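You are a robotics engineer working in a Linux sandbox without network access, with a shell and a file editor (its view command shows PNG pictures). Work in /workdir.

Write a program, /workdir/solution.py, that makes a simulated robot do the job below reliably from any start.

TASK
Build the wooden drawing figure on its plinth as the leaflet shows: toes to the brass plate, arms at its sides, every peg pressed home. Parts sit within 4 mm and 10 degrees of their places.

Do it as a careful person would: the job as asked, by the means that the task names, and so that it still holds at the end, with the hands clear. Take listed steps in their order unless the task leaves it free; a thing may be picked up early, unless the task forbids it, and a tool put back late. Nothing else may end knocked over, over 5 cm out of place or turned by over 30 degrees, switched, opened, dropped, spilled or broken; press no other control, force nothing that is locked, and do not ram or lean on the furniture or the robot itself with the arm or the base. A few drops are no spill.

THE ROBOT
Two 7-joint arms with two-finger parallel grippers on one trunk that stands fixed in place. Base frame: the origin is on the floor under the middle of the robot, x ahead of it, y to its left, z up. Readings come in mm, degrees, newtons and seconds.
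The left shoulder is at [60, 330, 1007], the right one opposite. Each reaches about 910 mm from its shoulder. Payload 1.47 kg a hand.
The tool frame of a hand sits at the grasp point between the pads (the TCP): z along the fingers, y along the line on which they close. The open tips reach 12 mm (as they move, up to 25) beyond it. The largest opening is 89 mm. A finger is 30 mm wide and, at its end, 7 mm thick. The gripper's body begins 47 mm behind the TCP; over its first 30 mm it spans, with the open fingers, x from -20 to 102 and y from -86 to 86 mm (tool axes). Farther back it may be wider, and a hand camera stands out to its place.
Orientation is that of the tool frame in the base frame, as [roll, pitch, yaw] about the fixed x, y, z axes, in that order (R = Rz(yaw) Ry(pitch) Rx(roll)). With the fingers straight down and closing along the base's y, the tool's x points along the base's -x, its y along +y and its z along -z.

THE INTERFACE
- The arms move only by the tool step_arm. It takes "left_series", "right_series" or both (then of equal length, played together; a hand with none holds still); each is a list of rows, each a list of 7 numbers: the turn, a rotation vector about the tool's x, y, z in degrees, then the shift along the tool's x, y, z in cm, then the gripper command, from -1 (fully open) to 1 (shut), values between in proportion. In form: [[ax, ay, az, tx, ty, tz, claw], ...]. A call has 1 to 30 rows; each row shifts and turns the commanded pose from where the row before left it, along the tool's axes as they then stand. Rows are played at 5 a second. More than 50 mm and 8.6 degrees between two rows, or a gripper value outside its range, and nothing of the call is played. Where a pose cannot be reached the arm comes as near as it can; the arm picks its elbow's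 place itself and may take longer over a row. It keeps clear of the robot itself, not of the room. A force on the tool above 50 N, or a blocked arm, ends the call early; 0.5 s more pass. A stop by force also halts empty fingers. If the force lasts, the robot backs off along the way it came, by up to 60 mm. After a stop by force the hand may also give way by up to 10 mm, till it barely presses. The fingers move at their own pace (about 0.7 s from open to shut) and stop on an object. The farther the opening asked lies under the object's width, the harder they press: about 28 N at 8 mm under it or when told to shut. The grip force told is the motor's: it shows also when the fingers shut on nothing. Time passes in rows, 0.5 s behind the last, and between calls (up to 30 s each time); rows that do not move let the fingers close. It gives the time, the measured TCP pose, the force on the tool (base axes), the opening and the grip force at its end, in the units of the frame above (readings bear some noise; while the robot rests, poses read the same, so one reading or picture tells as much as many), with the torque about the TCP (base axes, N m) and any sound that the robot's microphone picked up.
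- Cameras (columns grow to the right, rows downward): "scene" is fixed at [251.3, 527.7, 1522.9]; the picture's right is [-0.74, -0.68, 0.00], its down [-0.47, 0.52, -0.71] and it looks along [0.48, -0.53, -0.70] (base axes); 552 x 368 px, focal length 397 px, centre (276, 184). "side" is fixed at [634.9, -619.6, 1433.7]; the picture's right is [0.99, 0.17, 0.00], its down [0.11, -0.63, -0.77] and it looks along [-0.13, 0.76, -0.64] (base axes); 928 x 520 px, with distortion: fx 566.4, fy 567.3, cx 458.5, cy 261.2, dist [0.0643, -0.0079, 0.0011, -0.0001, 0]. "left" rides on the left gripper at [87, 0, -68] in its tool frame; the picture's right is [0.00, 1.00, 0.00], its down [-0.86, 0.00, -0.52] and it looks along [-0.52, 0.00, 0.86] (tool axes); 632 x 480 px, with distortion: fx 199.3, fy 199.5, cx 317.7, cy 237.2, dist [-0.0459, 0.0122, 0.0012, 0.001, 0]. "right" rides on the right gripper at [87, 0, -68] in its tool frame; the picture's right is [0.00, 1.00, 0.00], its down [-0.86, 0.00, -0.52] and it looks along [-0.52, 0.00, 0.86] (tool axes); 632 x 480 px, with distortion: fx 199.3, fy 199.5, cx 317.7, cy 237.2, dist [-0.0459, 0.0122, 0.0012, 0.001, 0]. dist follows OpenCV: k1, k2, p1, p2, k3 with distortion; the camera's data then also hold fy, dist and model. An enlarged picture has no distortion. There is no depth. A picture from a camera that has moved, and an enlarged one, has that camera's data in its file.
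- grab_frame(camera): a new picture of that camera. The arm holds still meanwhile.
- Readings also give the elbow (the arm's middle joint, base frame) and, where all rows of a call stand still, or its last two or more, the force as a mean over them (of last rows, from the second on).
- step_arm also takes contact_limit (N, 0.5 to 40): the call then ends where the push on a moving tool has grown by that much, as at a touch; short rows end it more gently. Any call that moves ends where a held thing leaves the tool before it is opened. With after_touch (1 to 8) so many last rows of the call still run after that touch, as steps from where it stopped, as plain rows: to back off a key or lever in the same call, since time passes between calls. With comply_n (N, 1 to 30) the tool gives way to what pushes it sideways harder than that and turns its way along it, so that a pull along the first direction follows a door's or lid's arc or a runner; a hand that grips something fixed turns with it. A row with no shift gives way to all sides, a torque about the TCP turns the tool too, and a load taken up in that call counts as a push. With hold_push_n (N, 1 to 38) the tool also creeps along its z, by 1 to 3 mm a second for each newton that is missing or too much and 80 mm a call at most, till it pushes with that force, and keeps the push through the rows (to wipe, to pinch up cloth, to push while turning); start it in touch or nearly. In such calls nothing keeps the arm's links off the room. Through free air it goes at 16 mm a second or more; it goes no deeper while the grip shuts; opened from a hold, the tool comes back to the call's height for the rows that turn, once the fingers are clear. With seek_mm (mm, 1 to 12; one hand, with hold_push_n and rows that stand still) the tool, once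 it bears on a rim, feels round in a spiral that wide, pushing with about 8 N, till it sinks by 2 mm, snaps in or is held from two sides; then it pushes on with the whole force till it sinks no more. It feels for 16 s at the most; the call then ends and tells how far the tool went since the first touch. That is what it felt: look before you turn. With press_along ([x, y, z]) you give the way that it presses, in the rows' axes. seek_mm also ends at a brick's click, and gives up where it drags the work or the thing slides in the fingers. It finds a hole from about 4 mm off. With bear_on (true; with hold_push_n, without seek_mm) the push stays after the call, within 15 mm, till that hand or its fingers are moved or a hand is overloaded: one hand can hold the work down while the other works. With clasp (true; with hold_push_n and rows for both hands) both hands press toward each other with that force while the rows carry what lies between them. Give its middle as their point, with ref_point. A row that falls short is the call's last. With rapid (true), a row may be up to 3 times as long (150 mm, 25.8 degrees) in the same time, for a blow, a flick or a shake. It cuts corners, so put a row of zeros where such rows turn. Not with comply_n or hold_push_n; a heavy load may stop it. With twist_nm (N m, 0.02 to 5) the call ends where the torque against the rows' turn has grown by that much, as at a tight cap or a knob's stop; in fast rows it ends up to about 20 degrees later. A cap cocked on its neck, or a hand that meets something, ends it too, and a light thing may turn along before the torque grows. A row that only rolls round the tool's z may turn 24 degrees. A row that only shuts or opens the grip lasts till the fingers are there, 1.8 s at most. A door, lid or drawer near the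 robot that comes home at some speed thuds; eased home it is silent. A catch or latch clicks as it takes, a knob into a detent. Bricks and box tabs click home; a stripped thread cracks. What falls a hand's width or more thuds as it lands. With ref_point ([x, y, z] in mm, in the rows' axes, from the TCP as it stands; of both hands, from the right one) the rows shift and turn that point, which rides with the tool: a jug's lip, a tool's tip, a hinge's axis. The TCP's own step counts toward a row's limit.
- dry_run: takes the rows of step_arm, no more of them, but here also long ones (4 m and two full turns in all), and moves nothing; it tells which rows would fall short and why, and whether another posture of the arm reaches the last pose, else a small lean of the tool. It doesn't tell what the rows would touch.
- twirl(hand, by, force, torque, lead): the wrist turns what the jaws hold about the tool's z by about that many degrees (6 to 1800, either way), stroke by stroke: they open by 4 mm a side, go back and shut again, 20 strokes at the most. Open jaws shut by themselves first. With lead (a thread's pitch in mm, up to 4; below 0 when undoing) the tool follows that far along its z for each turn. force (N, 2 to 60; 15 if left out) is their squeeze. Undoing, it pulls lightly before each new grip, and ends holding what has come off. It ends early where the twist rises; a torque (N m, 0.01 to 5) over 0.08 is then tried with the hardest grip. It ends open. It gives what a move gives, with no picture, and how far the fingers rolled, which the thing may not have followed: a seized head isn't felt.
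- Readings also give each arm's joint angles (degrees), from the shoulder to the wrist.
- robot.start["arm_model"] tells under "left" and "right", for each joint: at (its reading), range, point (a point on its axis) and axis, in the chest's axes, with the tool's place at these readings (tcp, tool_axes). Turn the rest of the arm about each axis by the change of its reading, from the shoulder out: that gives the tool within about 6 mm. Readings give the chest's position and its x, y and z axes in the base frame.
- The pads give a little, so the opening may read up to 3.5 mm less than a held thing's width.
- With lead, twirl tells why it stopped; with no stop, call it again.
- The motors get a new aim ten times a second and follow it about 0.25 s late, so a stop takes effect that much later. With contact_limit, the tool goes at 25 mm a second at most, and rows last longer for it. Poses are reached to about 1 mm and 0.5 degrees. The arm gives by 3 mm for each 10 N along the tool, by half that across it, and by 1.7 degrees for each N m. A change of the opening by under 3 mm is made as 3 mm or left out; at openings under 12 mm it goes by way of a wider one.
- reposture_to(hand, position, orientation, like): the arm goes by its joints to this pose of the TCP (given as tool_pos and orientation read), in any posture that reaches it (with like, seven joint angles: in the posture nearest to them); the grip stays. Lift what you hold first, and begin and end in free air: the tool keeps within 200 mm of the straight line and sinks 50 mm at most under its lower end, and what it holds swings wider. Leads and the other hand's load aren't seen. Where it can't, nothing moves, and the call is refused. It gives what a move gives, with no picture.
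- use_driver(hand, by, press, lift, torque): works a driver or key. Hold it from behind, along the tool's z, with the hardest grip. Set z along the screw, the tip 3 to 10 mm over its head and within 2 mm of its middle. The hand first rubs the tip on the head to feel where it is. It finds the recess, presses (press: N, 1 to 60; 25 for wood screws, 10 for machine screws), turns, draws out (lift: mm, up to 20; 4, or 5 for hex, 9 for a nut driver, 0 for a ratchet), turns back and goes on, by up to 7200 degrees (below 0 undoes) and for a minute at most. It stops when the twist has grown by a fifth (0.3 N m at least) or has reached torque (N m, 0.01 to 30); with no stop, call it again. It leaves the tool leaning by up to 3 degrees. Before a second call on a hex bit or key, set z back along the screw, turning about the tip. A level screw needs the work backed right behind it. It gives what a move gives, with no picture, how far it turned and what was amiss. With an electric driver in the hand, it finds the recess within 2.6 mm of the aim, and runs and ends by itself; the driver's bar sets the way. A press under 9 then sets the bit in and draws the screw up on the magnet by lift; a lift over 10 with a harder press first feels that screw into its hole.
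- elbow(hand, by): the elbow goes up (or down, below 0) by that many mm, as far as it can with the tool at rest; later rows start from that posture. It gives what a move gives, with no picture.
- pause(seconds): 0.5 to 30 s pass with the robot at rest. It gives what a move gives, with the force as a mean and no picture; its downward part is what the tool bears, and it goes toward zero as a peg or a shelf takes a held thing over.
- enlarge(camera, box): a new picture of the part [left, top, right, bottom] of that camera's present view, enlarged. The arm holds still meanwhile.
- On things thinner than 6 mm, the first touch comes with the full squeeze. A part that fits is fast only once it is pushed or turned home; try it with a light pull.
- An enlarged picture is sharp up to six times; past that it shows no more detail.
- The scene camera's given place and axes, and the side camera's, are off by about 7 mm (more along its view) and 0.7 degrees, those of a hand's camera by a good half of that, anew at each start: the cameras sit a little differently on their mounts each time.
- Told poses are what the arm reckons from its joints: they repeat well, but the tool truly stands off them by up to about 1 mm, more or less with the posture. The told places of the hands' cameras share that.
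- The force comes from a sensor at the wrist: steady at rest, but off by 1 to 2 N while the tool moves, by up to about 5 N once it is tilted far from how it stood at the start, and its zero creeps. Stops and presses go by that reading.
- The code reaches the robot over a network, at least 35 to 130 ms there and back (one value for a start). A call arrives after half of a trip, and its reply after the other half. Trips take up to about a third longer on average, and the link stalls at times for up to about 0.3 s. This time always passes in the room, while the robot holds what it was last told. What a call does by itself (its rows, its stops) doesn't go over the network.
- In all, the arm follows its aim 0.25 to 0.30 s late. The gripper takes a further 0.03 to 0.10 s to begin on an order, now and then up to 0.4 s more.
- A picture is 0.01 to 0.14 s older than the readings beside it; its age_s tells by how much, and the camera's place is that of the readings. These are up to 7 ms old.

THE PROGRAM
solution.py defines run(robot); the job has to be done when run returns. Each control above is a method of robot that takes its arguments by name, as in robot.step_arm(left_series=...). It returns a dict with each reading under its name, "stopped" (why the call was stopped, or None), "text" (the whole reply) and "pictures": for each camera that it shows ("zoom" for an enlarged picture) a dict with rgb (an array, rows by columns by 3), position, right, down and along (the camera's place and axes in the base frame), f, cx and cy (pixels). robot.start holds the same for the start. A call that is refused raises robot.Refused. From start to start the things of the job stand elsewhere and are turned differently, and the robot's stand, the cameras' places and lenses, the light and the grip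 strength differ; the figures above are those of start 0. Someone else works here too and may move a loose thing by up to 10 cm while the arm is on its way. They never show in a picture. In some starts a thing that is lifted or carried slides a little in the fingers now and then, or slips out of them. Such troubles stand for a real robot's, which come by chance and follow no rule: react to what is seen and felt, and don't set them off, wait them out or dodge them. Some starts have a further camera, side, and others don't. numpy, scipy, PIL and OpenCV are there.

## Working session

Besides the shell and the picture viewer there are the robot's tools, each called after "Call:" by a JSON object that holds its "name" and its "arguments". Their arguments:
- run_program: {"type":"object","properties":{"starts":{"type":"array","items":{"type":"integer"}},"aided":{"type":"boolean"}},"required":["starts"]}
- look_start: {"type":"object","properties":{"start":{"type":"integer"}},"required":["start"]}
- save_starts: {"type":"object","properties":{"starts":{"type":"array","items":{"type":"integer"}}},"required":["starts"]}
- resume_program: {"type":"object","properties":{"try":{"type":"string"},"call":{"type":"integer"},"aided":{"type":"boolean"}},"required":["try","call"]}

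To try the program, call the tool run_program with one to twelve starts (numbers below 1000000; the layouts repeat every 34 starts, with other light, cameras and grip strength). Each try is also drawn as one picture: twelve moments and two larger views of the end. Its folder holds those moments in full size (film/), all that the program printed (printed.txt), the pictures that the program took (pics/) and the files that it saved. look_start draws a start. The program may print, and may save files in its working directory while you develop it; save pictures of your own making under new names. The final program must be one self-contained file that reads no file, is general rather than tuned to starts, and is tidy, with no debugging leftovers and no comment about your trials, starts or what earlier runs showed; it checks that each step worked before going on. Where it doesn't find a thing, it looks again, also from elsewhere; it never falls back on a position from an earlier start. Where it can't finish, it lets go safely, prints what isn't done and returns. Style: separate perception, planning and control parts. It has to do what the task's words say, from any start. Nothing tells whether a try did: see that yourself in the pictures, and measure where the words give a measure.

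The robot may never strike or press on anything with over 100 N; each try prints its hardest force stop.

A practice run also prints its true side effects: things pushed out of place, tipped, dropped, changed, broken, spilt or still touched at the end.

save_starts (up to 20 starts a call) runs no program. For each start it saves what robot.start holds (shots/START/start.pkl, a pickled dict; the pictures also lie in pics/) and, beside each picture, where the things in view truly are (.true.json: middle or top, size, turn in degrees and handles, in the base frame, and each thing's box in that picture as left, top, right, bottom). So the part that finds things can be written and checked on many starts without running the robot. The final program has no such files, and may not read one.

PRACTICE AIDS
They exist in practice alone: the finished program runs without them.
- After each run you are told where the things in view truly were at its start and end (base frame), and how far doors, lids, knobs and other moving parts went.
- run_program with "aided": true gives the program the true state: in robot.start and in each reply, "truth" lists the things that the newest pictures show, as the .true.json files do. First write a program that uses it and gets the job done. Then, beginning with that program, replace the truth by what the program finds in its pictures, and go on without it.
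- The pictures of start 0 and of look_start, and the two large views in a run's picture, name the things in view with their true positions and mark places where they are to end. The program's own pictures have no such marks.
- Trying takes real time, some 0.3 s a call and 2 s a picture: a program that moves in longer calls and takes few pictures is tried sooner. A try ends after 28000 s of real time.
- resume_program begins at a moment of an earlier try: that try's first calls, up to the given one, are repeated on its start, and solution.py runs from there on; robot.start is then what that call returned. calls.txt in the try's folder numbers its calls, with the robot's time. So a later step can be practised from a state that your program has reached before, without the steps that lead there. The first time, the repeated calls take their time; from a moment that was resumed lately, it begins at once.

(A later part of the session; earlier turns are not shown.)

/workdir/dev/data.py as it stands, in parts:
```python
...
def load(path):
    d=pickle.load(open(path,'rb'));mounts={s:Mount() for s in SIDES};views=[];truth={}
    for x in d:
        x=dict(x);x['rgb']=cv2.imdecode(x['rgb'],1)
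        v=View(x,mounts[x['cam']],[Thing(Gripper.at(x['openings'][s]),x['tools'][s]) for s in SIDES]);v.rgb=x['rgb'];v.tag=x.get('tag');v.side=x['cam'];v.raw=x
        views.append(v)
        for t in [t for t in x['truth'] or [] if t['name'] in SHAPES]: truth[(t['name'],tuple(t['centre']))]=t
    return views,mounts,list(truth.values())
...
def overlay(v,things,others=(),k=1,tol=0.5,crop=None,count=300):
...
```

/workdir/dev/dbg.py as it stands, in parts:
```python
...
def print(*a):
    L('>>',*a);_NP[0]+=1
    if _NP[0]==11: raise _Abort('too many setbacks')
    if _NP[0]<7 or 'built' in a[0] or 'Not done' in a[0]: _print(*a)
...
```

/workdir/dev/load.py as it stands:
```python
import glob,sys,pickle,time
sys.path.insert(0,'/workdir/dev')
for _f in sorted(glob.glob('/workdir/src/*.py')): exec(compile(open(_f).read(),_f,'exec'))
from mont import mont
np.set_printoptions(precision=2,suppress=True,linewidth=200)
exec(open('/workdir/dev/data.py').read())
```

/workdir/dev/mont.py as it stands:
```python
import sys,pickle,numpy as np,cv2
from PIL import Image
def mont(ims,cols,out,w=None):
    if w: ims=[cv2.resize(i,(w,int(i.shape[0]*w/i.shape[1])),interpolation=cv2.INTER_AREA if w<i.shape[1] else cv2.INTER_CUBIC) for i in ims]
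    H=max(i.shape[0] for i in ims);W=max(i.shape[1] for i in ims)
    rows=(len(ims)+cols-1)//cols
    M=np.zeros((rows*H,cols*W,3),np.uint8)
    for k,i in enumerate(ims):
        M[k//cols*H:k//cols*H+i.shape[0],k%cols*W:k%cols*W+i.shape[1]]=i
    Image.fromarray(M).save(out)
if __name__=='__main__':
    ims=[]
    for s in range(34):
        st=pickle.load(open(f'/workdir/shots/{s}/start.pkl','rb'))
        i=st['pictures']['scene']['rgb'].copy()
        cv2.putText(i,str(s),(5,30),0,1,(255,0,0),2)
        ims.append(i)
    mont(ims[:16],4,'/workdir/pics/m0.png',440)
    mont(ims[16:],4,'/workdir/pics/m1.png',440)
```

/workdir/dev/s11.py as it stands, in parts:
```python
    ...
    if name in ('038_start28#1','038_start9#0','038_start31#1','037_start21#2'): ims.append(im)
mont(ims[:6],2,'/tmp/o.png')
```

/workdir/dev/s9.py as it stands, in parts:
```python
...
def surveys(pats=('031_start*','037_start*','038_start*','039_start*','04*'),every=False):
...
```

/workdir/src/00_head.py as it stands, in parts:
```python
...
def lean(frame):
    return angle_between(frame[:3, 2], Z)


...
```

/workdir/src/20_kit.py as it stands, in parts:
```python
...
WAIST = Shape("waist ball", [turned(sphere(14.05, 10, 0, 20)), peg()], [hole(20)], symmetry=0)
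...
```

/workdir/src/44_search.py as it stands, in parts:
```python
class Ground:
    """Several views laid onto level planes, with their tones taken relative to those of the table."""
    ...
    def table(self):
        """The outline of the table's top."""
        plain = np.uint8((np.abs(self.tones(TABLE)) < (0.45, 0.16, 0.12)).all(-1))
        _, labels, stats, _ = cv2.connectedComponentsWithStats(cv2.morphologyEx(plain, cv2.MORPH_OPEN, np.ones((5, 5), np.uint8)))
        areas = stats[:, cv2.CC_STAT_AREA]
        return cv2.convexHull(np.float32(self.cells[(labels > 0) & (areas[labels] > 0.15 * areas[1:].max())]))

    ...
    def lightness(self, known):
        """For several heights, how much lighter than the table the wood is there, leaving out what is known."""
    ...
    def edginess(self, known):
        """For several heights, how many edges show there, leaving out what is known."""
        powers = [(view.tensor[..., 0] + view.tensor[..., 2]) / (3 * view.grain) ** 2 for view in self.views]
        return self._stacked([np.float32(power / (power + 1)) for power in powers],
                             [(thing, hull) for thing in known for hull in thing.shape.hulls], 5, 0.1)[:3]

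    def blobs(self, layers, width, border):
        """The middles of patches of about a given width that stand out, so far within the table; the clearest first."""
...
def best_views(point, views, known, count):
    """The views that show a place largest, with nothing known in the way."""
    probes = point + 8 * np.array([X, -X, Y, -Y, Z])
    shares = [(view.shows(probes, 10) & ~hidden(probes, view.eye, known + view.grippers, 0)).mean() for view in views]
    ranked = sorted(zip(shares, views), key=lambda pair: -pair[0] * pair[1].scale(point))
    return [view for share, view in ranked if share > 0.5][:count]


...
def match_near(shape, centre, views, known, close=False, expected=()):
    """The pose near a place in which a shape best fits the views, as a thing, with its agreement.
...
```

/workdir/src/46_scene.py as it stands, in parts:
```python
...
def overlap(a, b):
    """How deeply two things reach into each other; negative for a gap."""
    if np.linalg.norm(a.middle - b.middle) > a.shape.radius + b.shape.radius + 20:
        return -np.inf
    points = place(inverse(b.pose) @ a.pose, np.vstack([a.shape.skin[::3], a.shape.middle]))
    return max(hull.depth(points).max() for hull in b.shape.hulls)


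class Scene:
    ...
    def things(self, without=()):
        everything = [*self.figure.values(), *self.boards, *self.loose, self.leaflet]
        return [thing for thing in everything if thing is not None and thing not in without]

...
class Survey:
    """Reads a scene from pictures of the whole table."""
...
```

```bash
cd /workdir; cat src/44_search.py src/46_scene.py
```

```text
class Ground:
    """Several views laid onto level planes, with their tones taken relative to those of the table."""

    CORNER, CELL, SIZE = np.array([340.0, -680.0]), 2.0, (320, 680)
    HEIGHTS = TABLE + np.array([9, 15, 23, 33, 45])

    def __init__(self, views):
        self.views = views
        self.cells = self.CORNER + self.CELL * np.moveaxis(np.indices(self.SIZE), 0, -1)
        points = self._plane(TABLE)[::4, ::4]
        self.table_tones = []
        for view in views:
            colours = sample(view.colours, view.project(points))[view.shows(points)]
            self.table_tones.append(np.median(colours[colours[:, 1] >= np.percentile(colours[:, 1], 65)], axis=0))

    def _plane(self, z):
        return np.dstack([self.cells, np.full(self.SIZE, z)])

    def _layers(self, images, z):
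        points = self._plane(z)
        layers = np.array([sample(image, view.project(points)) for view, image in zip(self.views, images)])
        layers[~np.array([view.shows(points, 1) for view in self.views])] = np.nan
        return layers

    def tones(self, z):
        """The median over the views; black where none shows the place."""
        layers = np.sort(self._layers([view.colours - tone for view, tone in zip(self.views, self.table_tones)], z), axis=0)
        counts = np.isfinite(layers).sum(0, keepdims=True)
        return np.nan_to_num(np.take_along_axis(layers, np.maximum(counts - 1, 0) // 2, 0)[0], nan=-2)

    def rectangles(self, feature, half_x, half_y, headings, count):
        """The best places for a rectangle that is full of a feature while its surroundings are not."""
        feature, cell = cv2.resize(feature, None, fx=0.5, fy=0.5, interpolation=cv2.INTER_AREA), 2 * self.CELL
        reach = int((np.hypot(half_x, half_y) + 30) / cell)
        offsets = cell * np.moveaxis(np.mgrid[-reach:reach + 1, -reach:reach + 1], 0, -1)
        scores = []
        for angle in headings:
            outside = (np.abs(offsets @ turn(Z, angle)[:2, :2]) - (half_x, half_y)).max(-1)
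            inner, ring = np.clip(0.5 - outside / cell, 0, 1), np.clip(2.5 - np.abs(outside - 9) / cell, 0, 1)
            scores.append(cv2.filter2D(feature, -1, inner / inner.sum() - ring / ring.sum()))
        scores, middles = np.array(scores), self.cells[::2, ::2] + self.CELL / 2
        for _ in range(count):
            n, row, column = np.unravel_index(np.argmax(scores), scores.shape)
            yield pose(turn(Z, headings[n]), [*middles[row, column], TABLE])
            scores[:, np.linalg.norm(middles - middles[row, column], axis=-1) < 0.9 * (half_x + half_y)] = -1

    def table(self):
        """The outline of the table's top."""
        plain = np.uint8((np.abs(self.tones(TABLE)) < (0.45, 0.16, 0.12)).all(-1))
        _, labels, stats, _ = cv2.connectedComponentsWithStats(cv2.morphologyEx(plain, cv2.MORPH_OPEN, np.ones((5, 5), np.uint8)))
        areas = stats[:, cv2.CC_STAT_AREA]
        return cv2.convexHull(np.float32(self.cells[(labels > 0) & (areas[labels] > 0.15 * areas[1:].max())]))

    def _stacked(self, images, solids, margin, plain):
        """The mean over an image of each view at several heights, leaving out the grippers and some solids."""
        for view, image in zip(self.views, images):
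            for thing, hull in solids + [(gripper, hull) for gripper in view.grippers for hull in gripper.shape.hulls]:
                corners = place(thing.pose, hull.corners)
                corners = corners[place(inverse(view.frame), corners)[:, 2] > 20]
                if len(corners):
                    border = cv2.convexHull(np.int32(view.project(corners)))
                    cv2.polylines(cv2.fillConvexPoly(image, border, np.nan), [border], True, np.nan, margin)
        layers = [self._layers(images, z) for z in self.HEIGHTS]
        return [(np.nansum(layer, 0) + plain) / (np.isfinite(layer).sum(0) + 0.7) for layer in layers]

    def lightness(self, known):
        """For several heights, how much lighter than the table the wood is there, leaving out what is known."""
        images = []
        for view, tone in zip(self.views, self.table_tones):
            light, hue, green = cv2.split(view.colours - np.float32(tone))
            wooden = (np.abs(green) < 0.3) & (light > -0.6) & ((hue > -0.5 * tone[1]) | (light > 0.1))
            weight = cv2.GaussianBlur(np.float32(wooden), (0, 0), 25) + 0.05
            image = np.where(wooden, light - cv2.GaussianBlur(light * wooden, (0, 0), 25) / weight, -0.15)
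            images.append(np.clip(image, -0.3, 0.3).astype(np.float32))
        slabs = {PLINTH: 2, LEG_BOARD: 1, TRUNK_BOARD: 1}  # so many hulls are a dark ground, on which parts show well
        return self._stacked(images, [(thing, hull) for thing in known for hull in thing.shape.hulls[slabs.get(thing.shape, 0):]],
                             1, -0.02)

    def edginess(self, known):
        """For several heights, how many edges show there, leaving out what is known."""
        powers = [(view.tensor[..., 0] + view.tensor[..., 2]) / (3 * view.grain) ** 2 for view in self.views]
        return self._stacked([np.float32(power / (power + 1)) for power in powers],
                             [(thing, hull) for thing in known for hull in thing.shape.hulls], 5, 0.1)[:3]

    def blobs(self, layers, width, border):
        """The middles of patches of about a given width that stand out, so far within the table; the clearest first."""
        sigma = 0.3 * width / self.CELL
        response = np.array([cv2.GaussianBlur(layer, (0, 0), sigma) - cv2.GaussianBlur(layer, (0, 0), 2 * sigma)
                             for layer in layers], np.float32)
        best = response.max(0)
        size = 2 * int(0.3 * width / self.CELL) + 1
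        rows, columns = np.nonzero((best == cv2.dilate(best, np.ones((size, size), np.uint8))) & (best > 0.01))
        points = np.c_[self.cells[rows, columns], self.HEIGHTS[response.argmax(0)[rows, columns]] - 5]
        return [point for point in points[np.argsort(-best[rows, columns])]
                if cv2.pointPolygonTest(self.table, point[:2].tolist(), True) > border]


def spread_directions(count):
    n = np.arange(count) + 0.5
    z, angle = 1 - 2 * n / count, n * np.pi * (3 - np.sqrt(5))
    return np.c_[np.sqrt(1 - z ** 2) * np.cos(angle), np.sqrt(1 - z ** 2) * np.sin(angle), z]


class Templates:
    """The outlines of one shape from all sides, to find it near a place however it is turned."""

    POINTS, BINS, WINDOW = 40, 12, 8

    def __init__(self, shape):
        self.shape, self.cell = shape, max(1.2, shape.radius / 15)
        self.directions = spread_directions(300)
        self.points, self.tangents = np.zeros((2, len(self.directions), self.POINTS, 3))
        for n, direction in enumerate(self.directions):
            points, tangents, _ = outline(shape, shape.middle + 1000 * direction, 150)
            chosen = np.linspace(0, len(points) - 1, self.POINTS).astype(int)
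            self.points[n], self.tangents[n] = points[chosen] - shape.middle, tangents[chosen]
        spins = np.radians(np.arange(0, 360 / shape.symmetry, 15) if shape.symmetry else [0])
        axes = np.array([turn_onto(Z, axis) for axis in spread_directions(220 if shape.symmetry else 400)])
        self.rotations = (axes[:, None] @ about(2, spins)).reshape(-1, 3, 3)
        self.rest = -(self.rotations[:, 2] @ (shape.corners - shape.middle).T).min(1)

    @classmethod
    @functools.cache
    def of(cls, shape):
        return cls(shape)

    def _responses(self, view, centre, axes, known):
        """For each direction, how clearly an edge shows in each cell of a small map around a place."""
        half = int(self.shape.radius / self.cell) + self.WINDOW + 2
        size, fine = 2 * half + 1, 2 * int(np.ceil(view.scale(centre) * self.cell / 2))

        def grid(factor):
            steps = ((np.arange(size * factor) + 0.5) / factor - 0.5 - half) * self.cell
            return centre + steps[:, None, None] * axes[1] + steps[:, None] * axes[0]

        colours = cv2.resize(sample(view.colours, view.project(grid(fine))), (2 * size,) * 2, interpolation=cv2.INTER_AREA)
        tensor = edge_tensor(colours - cv2.GaussianBlur(colours, (0, 0), 2.5), 0.7)
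        cells = grid(1).reshape(-1, 3)
        unseen = hidden(cells + 6 * axes[2], view.eye, known + view.grippers, 1.0) | ~view.shows(cells)
        responses = []
        for angle in np.arange(self.BINS) * np.pi / self.BINS:
            strength = cv2.dilate(edge_strength(tensor, np.cos(angle), np.sin(angle)), np.ones((2, 2), np.uint8))[1::2, 1::2]
            responses.append(np.where(unseen.reshape(size, size), 0.3, strength ** 2 / (strength ** 2 + 0.02 ** 2)))
        return np.uint8(255 * np.array(responses)), half

    def _scores(self, view, centre, known):
        """For each rotation and each shift across the line of sight, how well the outline matches."""
        sight = unit(view.eye - centre)
        axes = turn_onto(Z, sight).T
        responses, half = self._responses(view, centre, axes, known)
        nearest = np.argmax(sight @ self.rotations @ self.directions.T, axis=1)
        onto = np.swapaxes(axes[:2] @ self.rotations, 1, 2)
        cells = np.round(self.points[nearest] @ onto / self.cell).astype(int) + half - self.WINDOW
        along = self.tangents[nearest] @ onto
        bins = np.round(np.arctan2(along[..., 0], -along[..., 1]) / np.pi * self.BINS).astype(int) % self.BINS
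        windows = np.lib.stride_tricks.sliding_window_view(responses, (2 * self.WINDOW + 1,) * 2, (1, 2))
        scores = np.zeros((len(cells), *windows.shape[-2:]), np.uint16)
        for n in range(self.POINTS):
            scores += windows[bins[:, n], cells[:, n, 1], cells[:, n, 0]]
        return scores / np.float32(255 * self.POINTS), axes

    def guesses(self, centre, views, known, count):
        """The likeliest poses near a place, all different, each with its score."""
        maps = [self._scores(view, centre, known) for view in views]
        promising = np.argsort(-sum(scores.max((1, 2)) for scores, _ in maps))[:200]
        shifts = np.moveaxis(np.mgrid[-7:8, -7:8, -4:5], 0, -1).reshape(-1, 3)
        total = 0
        for scores, axes in maps:
            columns, rows = np.clip(np.round(axes[:2] @ shifts.T).astype(int) + self.WINDOW, 0, 2 * self.WINDOW)
            total = total + scores[promising][:, rows, columns] / len(maps)
        middles = centre + shifts * self.cell
        total[middles[:, 2] < TABLE + self.rest[promising, None] - 2 * self.cell] = 0
        found = []
        for n in np.argsort(-total.max(1)):
            rotation, middle = self.rotations[promising[n]], middles[np.argmax(total[n])]
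            frame = pose(rotation, middle - rotation @ self.shape.middle)
            if all(unlike(self.shape, frame, taken)[1] > 28 for _, taken in found):
                found.append((float(total[n].max()), frame))
            if len(found) == count:
                break
        return found


def likenesses(shape, frame, near):
    """The poses in which a shape looks as it does in a given one; of a round shape's, the nearest to another pose."""
    if shape.symmetry:
        return [frame @ pose(turn(Z, 360 * n / shape.symmetry)) for n in range(shape.symmetry)]
    return [pose(turn_onto(near[:3, 2], frame[:3, 2]) @ near[:3, :3], frame[:3, 3])]


def unlike(shape, a, b):
    """How far a shape's middle is shifted, and by what angle it is turned, between two poses."""
    return (np.linalg.norm(place(a, shape.middle) - place(b, shape.middle)),
            min(apart(like, b)[1] for like in likenesses(shape, a, b)))


def best_views(point, views, known, count):
    """The views that show a place largest, with nothing known in the way."""
    probes = point + 8 * np.array([X, -X, Y, -Y, Z])
    shares = [(view.shows(probes, 10) & ~hidden(probes, view.eye, known + view.grippers, 0)).mean() for view in views]
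    ranked = sorted(zip(shares, views), key=lambda pair: -pair[0] * pair[1].scale(point))
    return [view for share, view in ranked if share > 0.5][:count]


def toppled(thing):
    """The pose nearby in which a thing lies lowest on a level top."""
    tilts = np.radians(np.moveaxis(np.mgrid[-9:10, -9:10, :1], 0, -1).reshape(-1, 3))
    rotations = Rotation.from_rotvec(tilts).as_matrix() @ thing.pose[:3, :3]
    heights = -(rotations[:, 2] @ (thing.shape.corners - thing.shape.middle).T).min(1)
    rotation = rotations[np.argmin(heights + 1.5 * np.linalg.norm(tilts, axis=1))]
    return pose(rotation, thing.middle - rotation @ thing.shape.middle)


def match_near(shape, centre, views, known, close=False, expected=()):
    """The pose near a place in which a shape best fits the views, as a thing, with its agreement.

    Close views show the arm's own error, so they are fitted too. Expected poses are tried beside the likeliest."""
    views = best_views(centre, views, known, 5)

    def fit(frame, tilt=90.0):
        thing, trial = Thing(shape, frame), [copy.copy(view) for view in views]
        ties = [Rest(thing, [base for base in known if base.shape in BASES]),
                Tie(thing, frame, (50, 50, 50, tilt, tilt, 90), axes=frame[:3, :3].T)]
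        Adjustment([thing], trial, known, ties, trial if close else ()).run((4, 3, 2.5, 2, 2, 1.5, 1.2, 1, 1), 80)
        return agreement(thing, trial, known, 0.6), thing

    guesses = Templates.of(shape).guesses(centre, views[:4], known, 5) if views else []
    frames = [*expected, *(frame for score, frame in guesses if score > max(0.45, 0.88 * guesses[0][0]))]
    best = max(map(fit, frames), key=lambda pair: pair[0], default=(0.0, None))
    if best[0] > 0.3:
        rolls = [best[1].pose @ swung(np.eye(4), np.r_[SHOULDER, 0], angle) for angle in range(45, 360, 45) if shape is ARM]
        best = max(best, fit(toppled(best[1]), 0.5), *map(fit, rolls), key=lambda pair: pair[0])
    return best


NUDGES = 4 * np.array([0 * X, X, -X, Y, -Y])  # shifts from which a fit is begun anew


def tie_of(thing):
    """What is known of a thing's pose from the way in which it stands."""
    if thing.shape in BASES or thing.shape is LEAFLET:
        return Tie(thing, seat(*thing.pose[:2, 3], TABLE, heading(thing.pose)), (30, 30, 0.2, 0.05, 0.05, 20))
    if thing.base is None:
        return Tie(thing, thing.pose.copy(), (3, 3, 3, 6, 6, 6))
    play = 0.4 + 0.003 * thing.seat[2, 3] if thing.shape.pegs else 3
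    swing = 10 if thing.shape.swings or thing.shape.symmetry and thing.base.shape is not PLINTH else 0.5
    return Tie(thing, thing.seat, (play, play, 0.6, 1.2, 1.2, swing), thing.base)


def settle(things, views, others=(), reaches=(3, 2, 1.5, 1, 0.8, 0.8), **freedoms):
    return Adjustment(things, views, others, [tie_of(thing) for thing in things], **freedoms).run(reaches)


def recheck(part, views, others):
    """Refits a loose part close to where it was seen before, and gives its agreement."""
    tilt, covers, trials = 3 if part.base is None else 1, [thing for thing in others if thing is not part], []
< truncated lines 260-275 >
...ff the part is, so that stays as expected."""
    sight, corrections = unit(part.middle - place(tool, EYE)), [view.correction for view in views]
    axes = np.stack([np.cross(tool[:3, 1], sight), tool[:3, 1], sight], 1)

    def fit(frame, slide, reaches):
        for view, correction in zip(views, corrections):
            view.correction = correction
        trial = Thing(part.shape, frame)
        play = slide * np.array([1, 0.3, 1 if len(views) > 1 else 0.15, 1, 2, 1])
        tie = Tie(trial, frame.copy(), play, axes=frame[:3, :3].T @ axes)
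        Adjustment([trial], views, others, [tie], views[1:], landmarks).run(reaches, 100)
        score = np.mean([agreement(trial, [view], others, 0.8) for view in views])
        return score, trial.pose, [view.correction for view in views]

    found = [fit(part.pose, 2, (4, 3, 2, 1.5, 1, 0.8))]
    if found[0][0] < 0.65 and any(len(trace) > 20 for trace in traces([part], views, others)):
        pinch = tool @ pose(None, 16 * Z)
        shifts = [0 * Z, -6 * Z] + [6 * Z, 6 * sight, -6 * sight] * (len(views) > 1)
        for angle, shift in [(angle, 0 * Z) for angle in (-14, 14, -28, 28)] + [(0, shift) for shift in shifts]:
            moved = shifted(pinch @ pose(turn(Y, angle)) @ inverse(pinch) @ part.pose, shift)
            found.append(fit(moved, 5, (6, 5, 4, 3, 2, 1.5, 1, 0.8, 0.8)))
    _, part.pose, corrections = max(found, key=lambda trial: trial[0] + 0.07 * (trial is found[0]))
    for view, correction in zip(views, corrections):
        view.correction = correction
    return min((trace.matches(0.8).mean() for trace in traces([part], views, others) if len(trace) > 20), default=None)


def fit_figure(scene, views, carried=()):
    """Refits the figure, and parts that are carried over it, to close views. The first view sets the frame."""
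    plinth, parts = scene.plinth, list(scene.figure.values())[1:]
    ties = [Tie(plinth, plinth.pose.copy(), (1.5, 1.5, 0.4, 0.05, 0.05, 1))] + [tie_of(part) for part in parts]
    ties += [Tie(part, part.pose.copy(), (1, 1, 1, 1.5, 1.5, 1.5)) for part in carried]
    Adjustment([plinth, *parts, *carried], views, scene.things(), ties, views[1:]).run((4, 3, 2.5, 2, 1.5, 1.2, 1, 0.8, 0.8))


def fit_seated(part, views, others, landmarks):
    """Refits a part of the figure, which may have swung round on its peg, and gives its agreement."""
    covers, trials = [thing for thing in others if thing is not part], []
    for swing in (0, -14, 14, -28, 28) if part.shape.swings else (0,):
        spin, copies = seat(0, 0, 0, swing), [copy.copy(view) for view in views]
        trial = Thing(part.shape, part.pose @ spin, part.base, part.seat @ spin)
        settle([trial], copies, covers, loose_views=copies, landmarks=landmarks)
        trials.append((agreement(trial, copies, covers, 0.6), trial.pose))
    score, part.pose = max(trials, key=lambda trial: trial[0] + 0.04 * (trial is trials[0]))
    return score


def fit_mount(tie, view):
    """Fits a camera's mount to a view of the hand's own fingers."""
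    trials = []
    for shift in itertools.product(np.linspace(-5, 5, 5), repeat=2):
        tie.thing.pose, view.mount.correction = tie.expected, pose(None, (*shift, 0))
        Adjustment([], [], fingers=[(tie, view)]).run((1.5, 1.5, 1.5, 1, 0.8))
        trials.append((agreement(tie.thing, [view], [], 0.3), tie.thing.pose, view.mount.correction))
    _, tie.thing.pose, view.mount.correction = max(trials, key=lambda trial: trial[0])


def align(view, landmarks, others):
    """Fits a view to things whose places are known."""
    Adjustment([], [view], others, loose_views=[view], landmarks=landmarks).run((5, 4, 3, 2.5, 2, 1.5))


def overlap(a, b):
    """How deeply two things reach into each other; negative for a gap."""
    if np.linalg.norm(a.middle - b.middle) > a.shape.radius + b.shape.radius + 20:
        return -np.inf
    points = place(inverse(b.pose) @ a.pose, np.vstack([a.shape.skin[::3], a.shape.middle]))
    return max(hull.depth(points).max() for hull in b.shape.hulls)


class Scene:
    """All that is known to be on the table."""

    def __init__(self, plinth, boards, leaflet):
        self.plinth, self.boards, self.leaflet = plinth, boards, leaflet
        self.figure = {"plinth": plinth}  # the places of the figure that are filled
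        self.loose = []
        self.held = []  # the kinds of the parts that are in the hands

    def things(self, without=()):
        everything = [*self.figure.values(), *self.boards, *self.loose, self.leaflet]
        return [thing for thing in everything if thing is not None and thing not in without]

    def front(self):
        """The x from which on there is surely table: where the boards begin."""
        return float(np.mean([board.middle[0] for board in self.boards])) - 85

    def target(self, step):
        """Where the part of a step belongs: upright, facing as the plinth does, over the holes of its bearers."""
        bearers = [self.figure[name] for name in step.bearers]
        frames = [bearer.pose if bearer is self.plinth else bearer.pose @ inverse(bearer.seat) for bearer in bearers]
        return pose((self.plinth.pose @ step.seat)[:3, :3], np.mean([place(frame, step.seat[:3, 3]) for frame in frames], 0))

    def expected(self, step):
        """The part of a step as it should stand."""
        return Thing(step.shape, self.target(step), self.plinth, step.seat)

    def askew(self, step, part):
        """The angle by which a part in the place of a step has to be turned about its peg."""
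        angles = [heading(self.target(step) @ inverse(frame)) for frame in likenesses(step.shape, part.pose, part.pose)]
        return min(angles, key=abs) if step.shape.swings else 0.0

    def missing(self):
        """The kinds of the parts that are neither built in nor seen, the largest first."""
        shapes = [step.shape for step in STEPS]
        for shape in [thing.shape for thing in self.things()] + self.held:
            if shape in shapes:
                shapes.remove(shape)
        return sorted(shapes, key=lambda shape: -shape.radius)


class Survey:
    """Reads a scene from pictures of the whole table."""

    ROUGH = (14, 10, 8, 6, 4, 3, 2, 2, 1.5)
    GREY, BROWN, PAPER = (-0.25, -0.49, -0.1), (-0.5, -0.02, -0.18), (0.2, -0.33, -0.09)  # tones, against the table's
    LIKELY, FOUND, SURE = 0.33, 0.42, 0.66  # agreements

    def __init__(self, views):
        self.views, self.ground = views, Ground(views)
        self.tones = self.ground.tones(TABLE + BOARD_TOP)

    @staticmethod
    def _like(tones, tone):
        return np.float32(np.exp(-0.5 * np.sum(((tones - tone) / (0.25, 0.15, 0.07)) ** 2, axis=-1)))

    def _best(self, shape, frames, others=(), reaches=ROUGH):
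        """The best fitting of several guesses, with its agreement."""
        things = [Thing(shape, frame) for frame in frames]
        for thing in things:
            settle([thing], self.views, others, reaches)
        return max(((agreement(thing, self.views, others, 1.0), thing) for thing in things), key=lambda pair: pair[0])

    def _polished(self, shape, frame, others=()):
        """The best fit around a pose, which may have caught a wrong one of several parallel edges."""
        return self._best(shape, [frame @ pose(None, nudge) for nudge in NUDGES], others, (3, 2.5, 2, 1.5, 1, 1))

    def fixtures(self, fingers):
        """The plinth, the boards and the leaflet. With views of the fingers, the cameras' mounts are refined too."""
        slabs = [Thing(LEG_BOARD, frame) for frame in self.ground.rectangles(self._like(self.tones, self.GREY), 85, 85, range(0, 90, 3), 2)]
        settle(slabs, self.views, reaches=self.ROUGH, fingers=fingers)
        quarters = [[slab.pose @ seat(0, 0, 0, angle) for angle in range(0, 360, 90)] for slab in slabs]
        racks = np.array([[self._rack_agreement(frame) for frame in frames] for frames in quarters])
        which, quarter = np.unravel_index(np.argmax(racks), racks.shape)
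        scores, boards = zip(self._polished(LEG_BOARD, max(quarters[1 - which], key=self._filling)),
                             self._polished(TRUNK_BOARD, quarters[which][quarter]))
        _, plinth = self._best(PLINTH, map(self._toward_plate, self.ground.rectangles(
            self._like(self.tones, self.BROWN), 60, 50, range(0, 180, 4), 2)), boards)
        score, plinth = self._polished(PLINTH, plinth.pose, boards)
        if min(*scores, score) < 0.35 or racks.max() < 0.25:
            return None
        return Scene(plinth, boards, self._best(LEAFLET, [self._paper_frame()], boards)[1])

    def _paper_frame(self):
        """The pose of the leaflet in which paper shows just within the borders of its face, and none just beyond them."""
        foot, top = LEAFLET.pieces[0].rings[:, 0]
        sides = [(foot + share * (top - foot)) * (sign, 1, 1) for share in np.linspace(0.05, 0.6, 6) for sign in (1, -1)]
        borders = np.array(sides + [foot * (share, 1, 1) for share in np.linspace(-0.9, 0.9, 12)])
        inward = 8 * np.array([-np.sign(point[0]) * X for point in sides] + [unit(top - foot)] * 12)
        probes = np.concatenate([borders + inward, borders - inward * (1, 1, 0)])
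        places = np.moveaxis(np.mgrid[700:980:6, -400:401:8, TABLE:TABLE + 1], 0, -1).reshape(-1, 3)
        papers = [cv2.GaussianBlur(self._like(view.colours - tone, self.PAPER), (0, 0), 2)
                  for view, tone in zip(self.views, self.ground.table_tones)]
        options = []
        for angle in range(-111, -68, 3):
            points, scores = places[:, None] + probes @ turn(Z, angle).T, 0
            for view, paper in zip(self.views, papers):
                within, beyond = np.split(sample(paper, view.project(points)), 2, axis=1)
                scores += ((within - beyond) * view.shows(points[:, len(borders):])).sum(1)
            options.append((scores.max(), seat(*places[np.argmax(scores)], angle)))
        return max(options, key=lambda option: option[0])[1]

    def _rack_agreement(self, frame):
        """How well the rack of a trunk board shows near a pose."""
        rack, arms = Thing(ARM_RACK, frame), [Thing(shape, frame @ where) for shape, _, where in PACKING if shape is ARM]
        Adjustment([rack], self.views, arms, [Tie(rack, frame, (3, 3, 0.3, 0.1, 0.1, 1.5))]).run((4, 3, 2, 1.5), 80)
        return agreement(rack, self.views, arms, 0.8)

    def _filling(self, frame):
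        """How well the holes of a leg board and the parts that should stand in them show."""
        parts = [Thing(shape, frame @ where) for shape, base, where in PACKING if base is LEG_BOARD]
        return (agreement(Thing(LEG_BOARD, frame), self.views, [], 1.2)
                + 0.1 * sum(agreement(part, self.views, [], 1.5) for part in parts))

    def _toward_plate(self, frame):
        """Of the plinth's two ways round, that with the light brass plate at its front."""
        def brassiness(candidate):
            plate = place(candidate, [(x, y, 0) for x in range(-18, 19, 3) for y in (-45, -42, -39)])
            tones = sample(self.tones, (plate[None, :, 1::-1] - Ground.CORNER[::-1]) / Ground.CELL)[0]
            return np.mean(tones @ [1, 0.5, 1])

        return max((frame, frame @ pose(turn(Z, 180))), key=brassiness)

    def seated(self, shape, base, where, known):
        """The part in a seat, if the pictures show it there."""
        views = best_views(place(base.pose @ where, shape.middle), self.views, [], 6)
        for swing in (0, -25, 25, -50, 50) if shape.swings else (0,):
            part = Thing(shape, base.pose @ where @ seat(0, 0, 0, swing), base, where @ seat(0, 0, 0, swing))
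            settle([part], views, known, (3, 2, 1.5, 1.5, 1, 1))
            distance, angle = apart(part.pose, base.pose @ part.seat)
            score = agreement(part, views, known, 0.8)
            if score > self.FOUND and distance < 6 and lean(part.pose) < 6:
                part.seat = inverse(base.pose) @ seat(*place(base.pose, where[:3, 3]), heading(part.pose))
                return part
        return None

    def known_parts(self, scene, before, pressed):
        """Enters the parts that stand in the figure or on the boards, and those that still lie where they did before.

        Gives the parts that lay about before and do not show there now."""
        for step in STEPS:
            if step.name in pressed:
                scene.figure[step.name] = Thing(step.shape, scene.plinth.pose @ step.seat, scene.plinth, step.seat)
            elif before is not None and pressed.issuperset(step.bearers):
                part = self.seated(step.shape, scene.plinth, step.seat, scene.things())
                scene.figure.update({step.name: part} if part else {})
        lying = [part for part in before.loose if part.base is None] if before else []
        scene.loose += [part for part in lying if recheck(Thing(part.shape, part.pose), self.views, scene.things()) > self.FOUND]
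        for shape, base_shape, where in PACKING:
            if shape in scene.missing():
                board = next(board for board in scene.boards if board.shape is base_shape)
                scene.loose += filter(None, [self.seated(shape, board, where, scene.things())])
        return [part for part in lying if part not in scene.loose]

    def places(self, shape, cues, known, depth):
        """Where a shape may lie: so many patches that are light, and half as many that are rich in edges."""
        light, edgy = ([blob for blob in self.ground.blobs(layers, factor * shape.girth, border) if not covered(blob, known)]
                       for layers, factor, border in zip(cues, (1, 1.7), (10, 40)))
        return light[:depth] + [blob for blob in edgy[:depth // 2]
                                if all(np.linalg.norm((blob - taken)[:2]) > 8 for taken in light[:depth])]

    def strays(self, scene, depth):
        """Guesses at the parts that lie about, the best first."""
        known, wanted, guesses = scene.things(), scene.missing(), []
        cues = self.ground.lightness(known), self.ground.edginess(known)
        for shape in dict.fromkeys(wanted):
            for blob in self.places(shape, cues, known, depth):
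                score, part = match_near(shape, blob, self.views, known) if shape in wanted else (0, None)
                if score > self.LIKELY and all(overlap(part, thing) < 4 for thing in known):
                    guesses.append((score, part))
                    if score > self.SURE:
                        known.append(part)
                        wanted.remove(shape)
        distinct = []
        for _, part in sorted(guesses, key=lambda guess: -guess[0]):
            if all(overlap(part, taken) < 4 for taken in distinct):
                distinct.append(part)
        return distinct


def covered(point, things):
    return any(hull.depth(place(inverse(thing.pose), point)) > 0 for thing in things for hull in thing.shape.hulls)
```

```bash
cd /workdir; head -60 runs/040_start87/log.txt | cut -c1-170; cat dev/s12.py; ls runs/040_start87 runs/040_start87/pics | head -50
```

```text
 128   match shin 0.35 [615.  23. 751.] [616.  25. 749.] lean 85 [10, 11]
 128   match waist ball 0.38 [615.  23. 751.] [609.  24. 753.] lean 78 [10, 11]
 128   match chest 0.32 [615.  23. 751.] [617.  27. 764.] lean 80 [10, 11]
 128   match thigh 0.87 [615.  23. 751.] [614.  23. 752.] lean 85 [10, 11]
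 158   match chest 0.87 [ 711. -348.  766.] [ 710. -347.  765.] lean 114 [12, 13]
 180   match shin 0.90 [660. 246. 749.] [660. 245. 749.] lean 85 [14, 15]
 194   match shin 0.86 [580. 230. 749.] [580. 230. 749.] lean 85 [16, 17]
 220   match waist ball 0.28 [ 563. -220.  747.] [ 568. -228.  753.] lean 81 [18, 19]
 220   match neck 0.80 [ 563. -220.  747.] [ 561. -219.  747.] lean 93 [18, 19]
 220 surveyed cpu 27 missing ['waist ball'] plinth [712.6 -86.4] -93.4 leaflet [888. 149.] -91
 220 STATE state_0220.pkl 220.1 right foot
 220 PLAN foot lean 0 [606. 170. 764.] left direct cost 3.24 w 16.10 open 32.10 tilt 30 cpu 2
 233 recheck foot 0.83 [-0.8 -0.6  0.1] [0.1 0.2 0.1] v 20
 238 creep left [ 0.7 -0.3  0.4] F [-0.3  0.3 -0.1] 
 239 shut left 16.80
 242 held foot 0.88 [ 0.2 -0.3  0.1] [-1.9  0.4 -0.3] v [21] cpu 0
 242 placing ('left', 1.8, array([ 0.5, -0.1, -0.9]))
 249 creep left [ 0.6 -0.3  0.5] F [ 0.   0.  -0.2] 
 260 held foot 0.65 [-1.2  0.2  1.2] [ 0.  -0.8 -0.2] v [22, 23, 24] cpu 1
 260 figure [-0.3  0.1 -0.3] 0.61 0.68 dev [-0.3  0.1 -0.3] v [22, 23, 24] eyes [(166, 32), (-155, 18), (-79, 14)]
 264 creep left [-0.1  0.1 -0.5] F [0.  0.5 0.1] 
 267 creep left [ 0.9 -0.2  4.6] F [0.4 0.1 0.2] STOP
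 270 press 1 3.0:3 -2.4:1(3,-1) -2.5:0 lat 3.3 off [1.  0.5]
 270 seated foot 0.67 [-0.1  0.1 -0.7] [-0.2 -0.3  0.1] v [25, 26]
 276    ! step_arm heard: snap 
 278 press 15 3.4:2 3.3:6 3.3:10 3.1:13 1.9:15* 1.9:0 lat 1.2 off [1.5 0.1]
 280 seated foot 0.66 [0.1 0.1 0.5] [-0.1 -0.1 -0.1] v [27, 28]
 280 check right foot dz 0.5 yaw 0.1 v 28 0.22 cam [-1.5  0.4 -1.9]
 280 DONE right foot
 280 STATE state_0280.pkl 280.4 left foot
 280 PLAN foot lean 0 [606.  90. 764.] right direct cost 4.67 w 16.10 open 32.10 tilt 45 cpu 1
 303 recheck foot 0.78 [-0.9 -0.3  0.6] [ 0.2  0.8 -0.2] v 29
 307 creep right [-0.4  0.1  0.1] F [-0.3  0.1  0.2] 
 308 shut right 13.70
 311 held foot 0.73 [-0.8  0.6 -1. ] [ 0.3 -2.5 -0.4] v [30] cpu 0
 311 placing ('right', 1.8, array([ 0.7, -0. , -0.7]))
 315 creep right [ 0.2 -0.3  1.2] F [ 0.1  0.  -0.1] 
 340 held foot 0.75 [-1.9  1.   1.9] [-1.2  1.8 -0.8] v [31, 32, 33] cpu 0
 340 figure [-0.9  0.7 -0.2] 0.68 0.65 0.73 dev [-0.3 -0.4  0.1] v [31, 32, 33] eyes [(-83, 78), (146, 11), (-155, 10)]
 342 creep right [0.3 0.1 0.2] F [-0.1  0.   0.3] 
 346 creep right [0.2 0.  4.8] F [0.1 0.  0. ] STOP
 349 press -0 3.1:2 -1.9:-0(2,1) -2.2:1(-1,-1) lat 1.6 off [-0.  -0.2]
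 349 seated foot 0.61 [-0.  -0.2 -0.8] [0.5 0.7 0.3] v [34, 35]
 355    ! step_arm heard: snap 
 357 press 16 3.8:2 3.7:6 3.6:10 3.5:14 2.4:16* 2.4:1 lat 1.0 off [-0.4 -0.4]
 359 seated foot 0.68 [-0.  -0.5  0. ] [-0.1  0.7  0.2] v [36, 37]
 359 check left foot dz 0.0 yaw -0.2 v 37 0.68 cam [ 0.  -0.6 -0.9]
 359 DONE left foot
 359 STATE state_0359.pkl 359.0 right shin
 359 PLAN shin lean 85 [660. 245. 749.] left direct cost 4.47 w 19.10 open 35.10 tilt 40 cpu 4
 377 recheck shin 0.87 [-0.1  0.1  0.1] [-0.1  0.4 -0. ] v 38
 381 creep left [0.9 0.  0.3] F [ 0.2 -0.1 -0.2] 
 382 shut left 18.50
 385 held shin 0.90 [-0.4  0.7 -0.4] [-0.6  1.2  0.5] v [39] cpu 0
 385 placing ('left', 1.6, array([ 0.6, -0.4, -0.7]))
 407 creep left [0.2 0.7 0. ] F [-0.1 -0.1  0. ] 
 425 held shin 0.71 [ 0.4 -0.1 -0.3] [-0.2 -0.7  0.2] v [40, 41, 42] cpu 0
 425 figure [-0.1 -1.  -0.1] 0.70 0.74 0.80 dev [0.  0.1 0.5] v [40, 41, 42] eyes [(135, 25), (-123, 16), (-168, 43)]
 427 creep left [ 0.2  0.1 -0.3] F [-0.2  0.  -0.1] 
 430 creep left [ 0.  -0.   0.2] F [0.5 0.  0.1] 
exec(open('/workdir/dev/load.py').read());exec(open('/workdir/dev/s9.py').read())
for k,(name,views,sc,true) in enumerate(surveys(eval(sys.argv[1]))):
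    if not true or (len(sys.argv)>2 and k%2!=int(sys.argv[2])): continue
    t=time.time();S=Survey(views);g=S.strays(sc,10);out=[]
    for sh,c in true:
        d=[np.linalg.norm(p.middle-c) for p in g];n=int(np.argmin(d)) if d else 0
        out.append('%s %s'%(sh.name,'#%d%s(%.0f)'%(n,'' if g[n].shape is sh else g[n].shape.name,d[n]) if d and d[n]<20 else 'MISS'))
    print(name[4:],'n',len(g),' | '.join(out),'t %.0f'%(time.time()-t),flush=True)
runs/040_start87:
calls.txt
dump.pkl
film
film.png
log.txt
ov
pics
printed.txt
solution.py
state_0220.pkl
state_0280.pkl
state_0359.pkl
state_0439.pkl
state_0522.pkl
state_0593.pkl
state_0705.pkl
state_0873.pkl
state_0962.pkl
state_1050.pkl
state_1141.pkl
state_1234.pkl
state_1331.pkl
state_1428.pkl
state_1514.pkl
state_1606.pkl

runs/040_start87/pics:
000_left.json
000_left.png
000_right.json
000_right.png
000_scene.json
000_scene.png
000_side.json
000_side.png
018_zoom.json
018_zoom.png
028_zoom.json
028_zoom.png
035_zoom.json
035_zoom.png
045_zoom.json
045_zoom.png
047_zoom.json
047_zoom.png
059_zoom.json
059_zoom.png
070_zoom.json
070_zoom.png
```

View /workdir/runs/040_start87/pics/000_side.png

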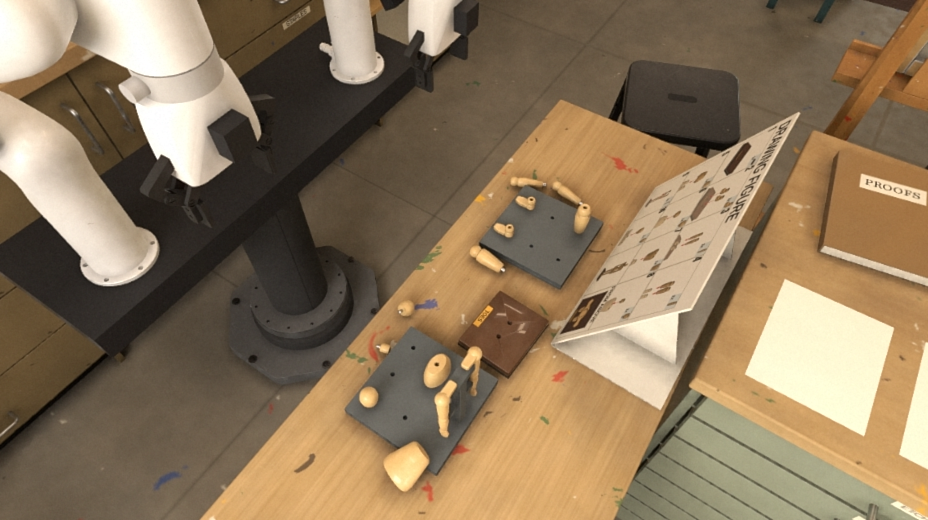

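```bash
cd /workdir; grep match runs/040_start87/log.txt | awk '$1>800' | head -20 | cut -c1-150; cat dev/s9.py; cat dev/data.py; python3 dev/s12.py "('040_start87',)" | head -3
```

```text
# survey cases from full runs: (label, views, known things, true lying parts)
def surveys(pats=('031_start*','037_start*','038_start*','039_start*','04*'),every=False):
    for pat in pats:
      for path in sorted(glob.glob('/workdir/runs/'+pat)):
        run=path.split('/')[-1];d,mounts,view=rundump(run[:-1]+'['+run[-1]+']')
        ev=[e for e in d['events'] if e[0]=='survey']
        for k,e in enumerate(ev[:3] if not every else ev):
            ns=[n for n in range(e[1],e[2]) if abs(d['views'][n]['f']/d['views'][0]['f']-1)<.02 or 0][:8]
            ns=[n for n in ns if n<e[1]+10];views=[view(n) for n in ns];sc=undump(e[3]);T={}
            for v in views:
                for t in v.raw['truth'] or []: T[t['name'],tuple(np.round(np.array(t['centre'])/3))]=t
            sc.loose=[p for p in sc.loose if p.base is not None];kn=sc.things()
            true=[]
            for t in T.values():
                if t['name'] in SHAPES and SHAPES[t['name']] not in (*BASES,LEAFLET) and min([np.linalg.norm(p.middle-t['centre']) for p in kn]+[np.linalg.norm(c-t['centre']) for _,c in true])>8: true.append((SHAPES[t['name']],np.array(t['centre'],float)))
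            yield '%s#%d'%(run,k),views,sc,true
import os
def dataset():
    return sorted(glob.glob('/workdir/runs/022_start*/survey.pkl'))+sorted(glob.glob('/workdir/runs/02[3-9]_start*/survey.pkl'))
def load(path):
    d=pickle.load(open(path,'rb'));mounts={s:Mount() for s in SIDES};views=[];truth={}
    for x in d:
        x=dict(x);x['rgb']=cv2.imdecode(x['rgb'],1)
        v=View(x,mounts[x['cam']],[Thing(Gripper.at(x['openings'][s]),x['tools'][s]) for s in SIDES]);v.rgb=x['rgb'];v.tag=x.get('tag');v.side=x['cam'];v.raw=x
        views.append(v)
        for t in [t for t in x['truth'] or [] if t['name'] in SHAPES]: truth[(t['name'],tuple(t['centre']))]=t
    return views,mounts,list(truth.values())
SHAPES={'wooden foot':FOOT,'wooden shin':SHIN,'wooden thigh':THIGH,'wooden pelvis':PELVIS,'waist ball':WAIST,'wooden chest piece':CHEST,'wooden neck':NECK,'wooden head':HEAD,'wooden arm':ARM,'figure plinth':PLINTH,'leg board':LEG_BOARD,'trunk board':TRUNK_BOARD,'figure leaflet':LEAFLET}
def from_truth(t):
    sh=SHAPES[t['name']];R=turn(Z,t['yaw']);return Thing(sh,pose(R,np.array(t['centre'])-R@sh.middle))
def overlay(v,things,others=(),k=1,tol=0.5,crop=None,count=300):
    im=cv2.resize(v.rgb,None,fx=k,fy=k,interpolation=cv2.INTER_CUBIC)
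    for t in things:
        tr=Trace(t,v,list(things)+list(others),count)
        if len(tr)==0: continue
        px=(v.project(place(t.pose,tr.points))+.5)*k-.5;m=tr.matches(tol)
        for p,q in zip(px,m): cv2.circle(im,(int(p[0]*16),int(p[1]*16)),12,(0,255,0) if q>.5 else (255,0,80),-1,cv2.LINE_AA,4)
    if crop is not None:
        c=(v.project(crop[0])+.5)*k;r=int(crop[1]*v.scale(crop[0])*k)
        im=cv2.getRectSubPix(im,(2*r,2*r),(float(int(c[0]))-.5,float(int(c[1]))-.5))
    return im
LOG=[]
def finger_pairs(views): return [(Thing(finger_plates(v.raw['openings'][v.side]),v.grippers[SIDES.index(v.side)].pose),v) for v in views if v.tag=='fingers']
BY={s.name:s for s in SHAPES.values()}
def rundump(pat):
    d=pickle.load(open(sorted(glob.glob('/workdir/runs/%s*/dump.pkl'%pat))[-1],'rb'));mounts={s:Mount(d['mounts'][s].copy()) for s in SIDES}
    def view(n):
        x=dict(d['views'][n]);x['rgb']=cv2.imdecode(x['rgb'],1)
        v=View(x,mounts[x['cam']],[Thing(Gripper.at(x['openings'][s]),x['tools'][s]) for s in SIDES]);v.rgb=x['rgb'];v.side=x['cam'];v.raw=x;v.n=n;return v
    return d,mounts,view
def undump(sd):
    T=[Thing(BY[n],p.copy()) for n,p,_ in sd['things']];k=len(sd['figure'])
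    sc=Scene(T[0],T[k:k+2],T[-1])
    for name,t in zip(sd['figure'][1:],T[1:k]):
        t.base=T[0];t.seat=[s for s in STEPS if s.name==name][0].seat;sc.figure[name]=t
    sc.loose=T[k+2:-1]
    for t,(_,_,seated) in zip(sc.loose,sd['things'][k+2:-1]):
        if seated: t.base=min(sc.boards,key=lambda b:np.linalg.norm(b.middle-t.middle));t.seat=inverse(t.base.pose)@t.pose
    return sc
def corr(T): return np.r_[T[:3,3],np.degrees(to_rotvec(T[:3,:3]))]
start87#0 n 5 shin #3(1) | shin #0(1) | thigh #2(1) | waist ball MISS | chest #1(1) | neck #4(1) t 9
start87#1 n 2 waist ball MISS | chest #0(1) | neck #1(1) t 6
start87#2 n 3 waist ball MISS | chest #0(1) | neck #2(1) t 5
```

```bash
cd /workdir; cat > dev/s14.py <<'E'
exec(open('/workdir/dev/load.py').read());exec(open('/workdir/dev/s9.py').read())
for k,(name,views,sc,true) in enumerate(surveys(('040_start87',))):
    S=Survey(views);known=sc.things();cues=S.ground.lightness(known),S.ground.edginess(known)
    sh,c=[t for t in true if t[0] is WAIST][0]
    print(name,c,len(views),'tabledist',cv2.pointPolygonTest(S.ground.table,c[:2].tolist(),True))
    for layers,f,b in zip(cues,(1,1.7),(10,40)):
        for bb in (b,-100):
            bl=S.ground.blobs(layers,f*sh.girth,bb);d=[np.linalg.norm((x-c)[:2]) for x in bl];n=int(np.argmin(d));print('  rank',n,'d %.0f'%d[n],bl[n])
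    sco,p=match_near(sh,c,views,known);print('  score',sco,p.middle if p else None,lean(p.pose),[overlap(p,t) for t in known if overlap(p,t)>-10])
    if k==0:
        ims=[cv2.resize(overlay(v,[p],known,k=4,crop=(c,45)),(300,300)) for v in best_views(c,views,known,5)]
        L=np.uint8(np.clip(cues[0][0]*400+128,0,255));L=cv2.cvtColor(L,cv2.COLOR_GRAY2RGB)
        cv2.polylines(L,[np.int32((S.ground.table[:,0]-Ground.CORNER)[:,::-1]/2)],True,(255,0,0),1)
        top=np.hstack(ims);L=cv2.resize(L,(top.shape[1],int(320*top.shape[1]/680)))
        Image.fromarray(np.vstack([top,L])).save('/tmp/o.png')
E
sed -i '1a from PIL import Image' dev/s14.py; python3 dev/s14.py
```

```text
040_start87#0 [ 551. -144.  755.] 8 tabledist 41.0
  rank 5 d 1 [ 552. -144.  758.]
  rank 5 d 1 [ 552. -144.  758.]
  rank 5 d 34 [ 566. -114.  744.]
  rank 15 d 34 [ 566. -114.  744.]Traceback (most recent call last):
  File "/workdir/dev/s14.py", line 10, in <module>
    sco,p=match_near(sh,c,views,known);print('  score',sco,p.middle if p else None,lean(p.pose),[overlap(p,t) for t in known if overlap(p,t)>-10])
                                                                                        ^^^^^^
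AttributeError: 'NoneType' object has no attribute 'pose'
```

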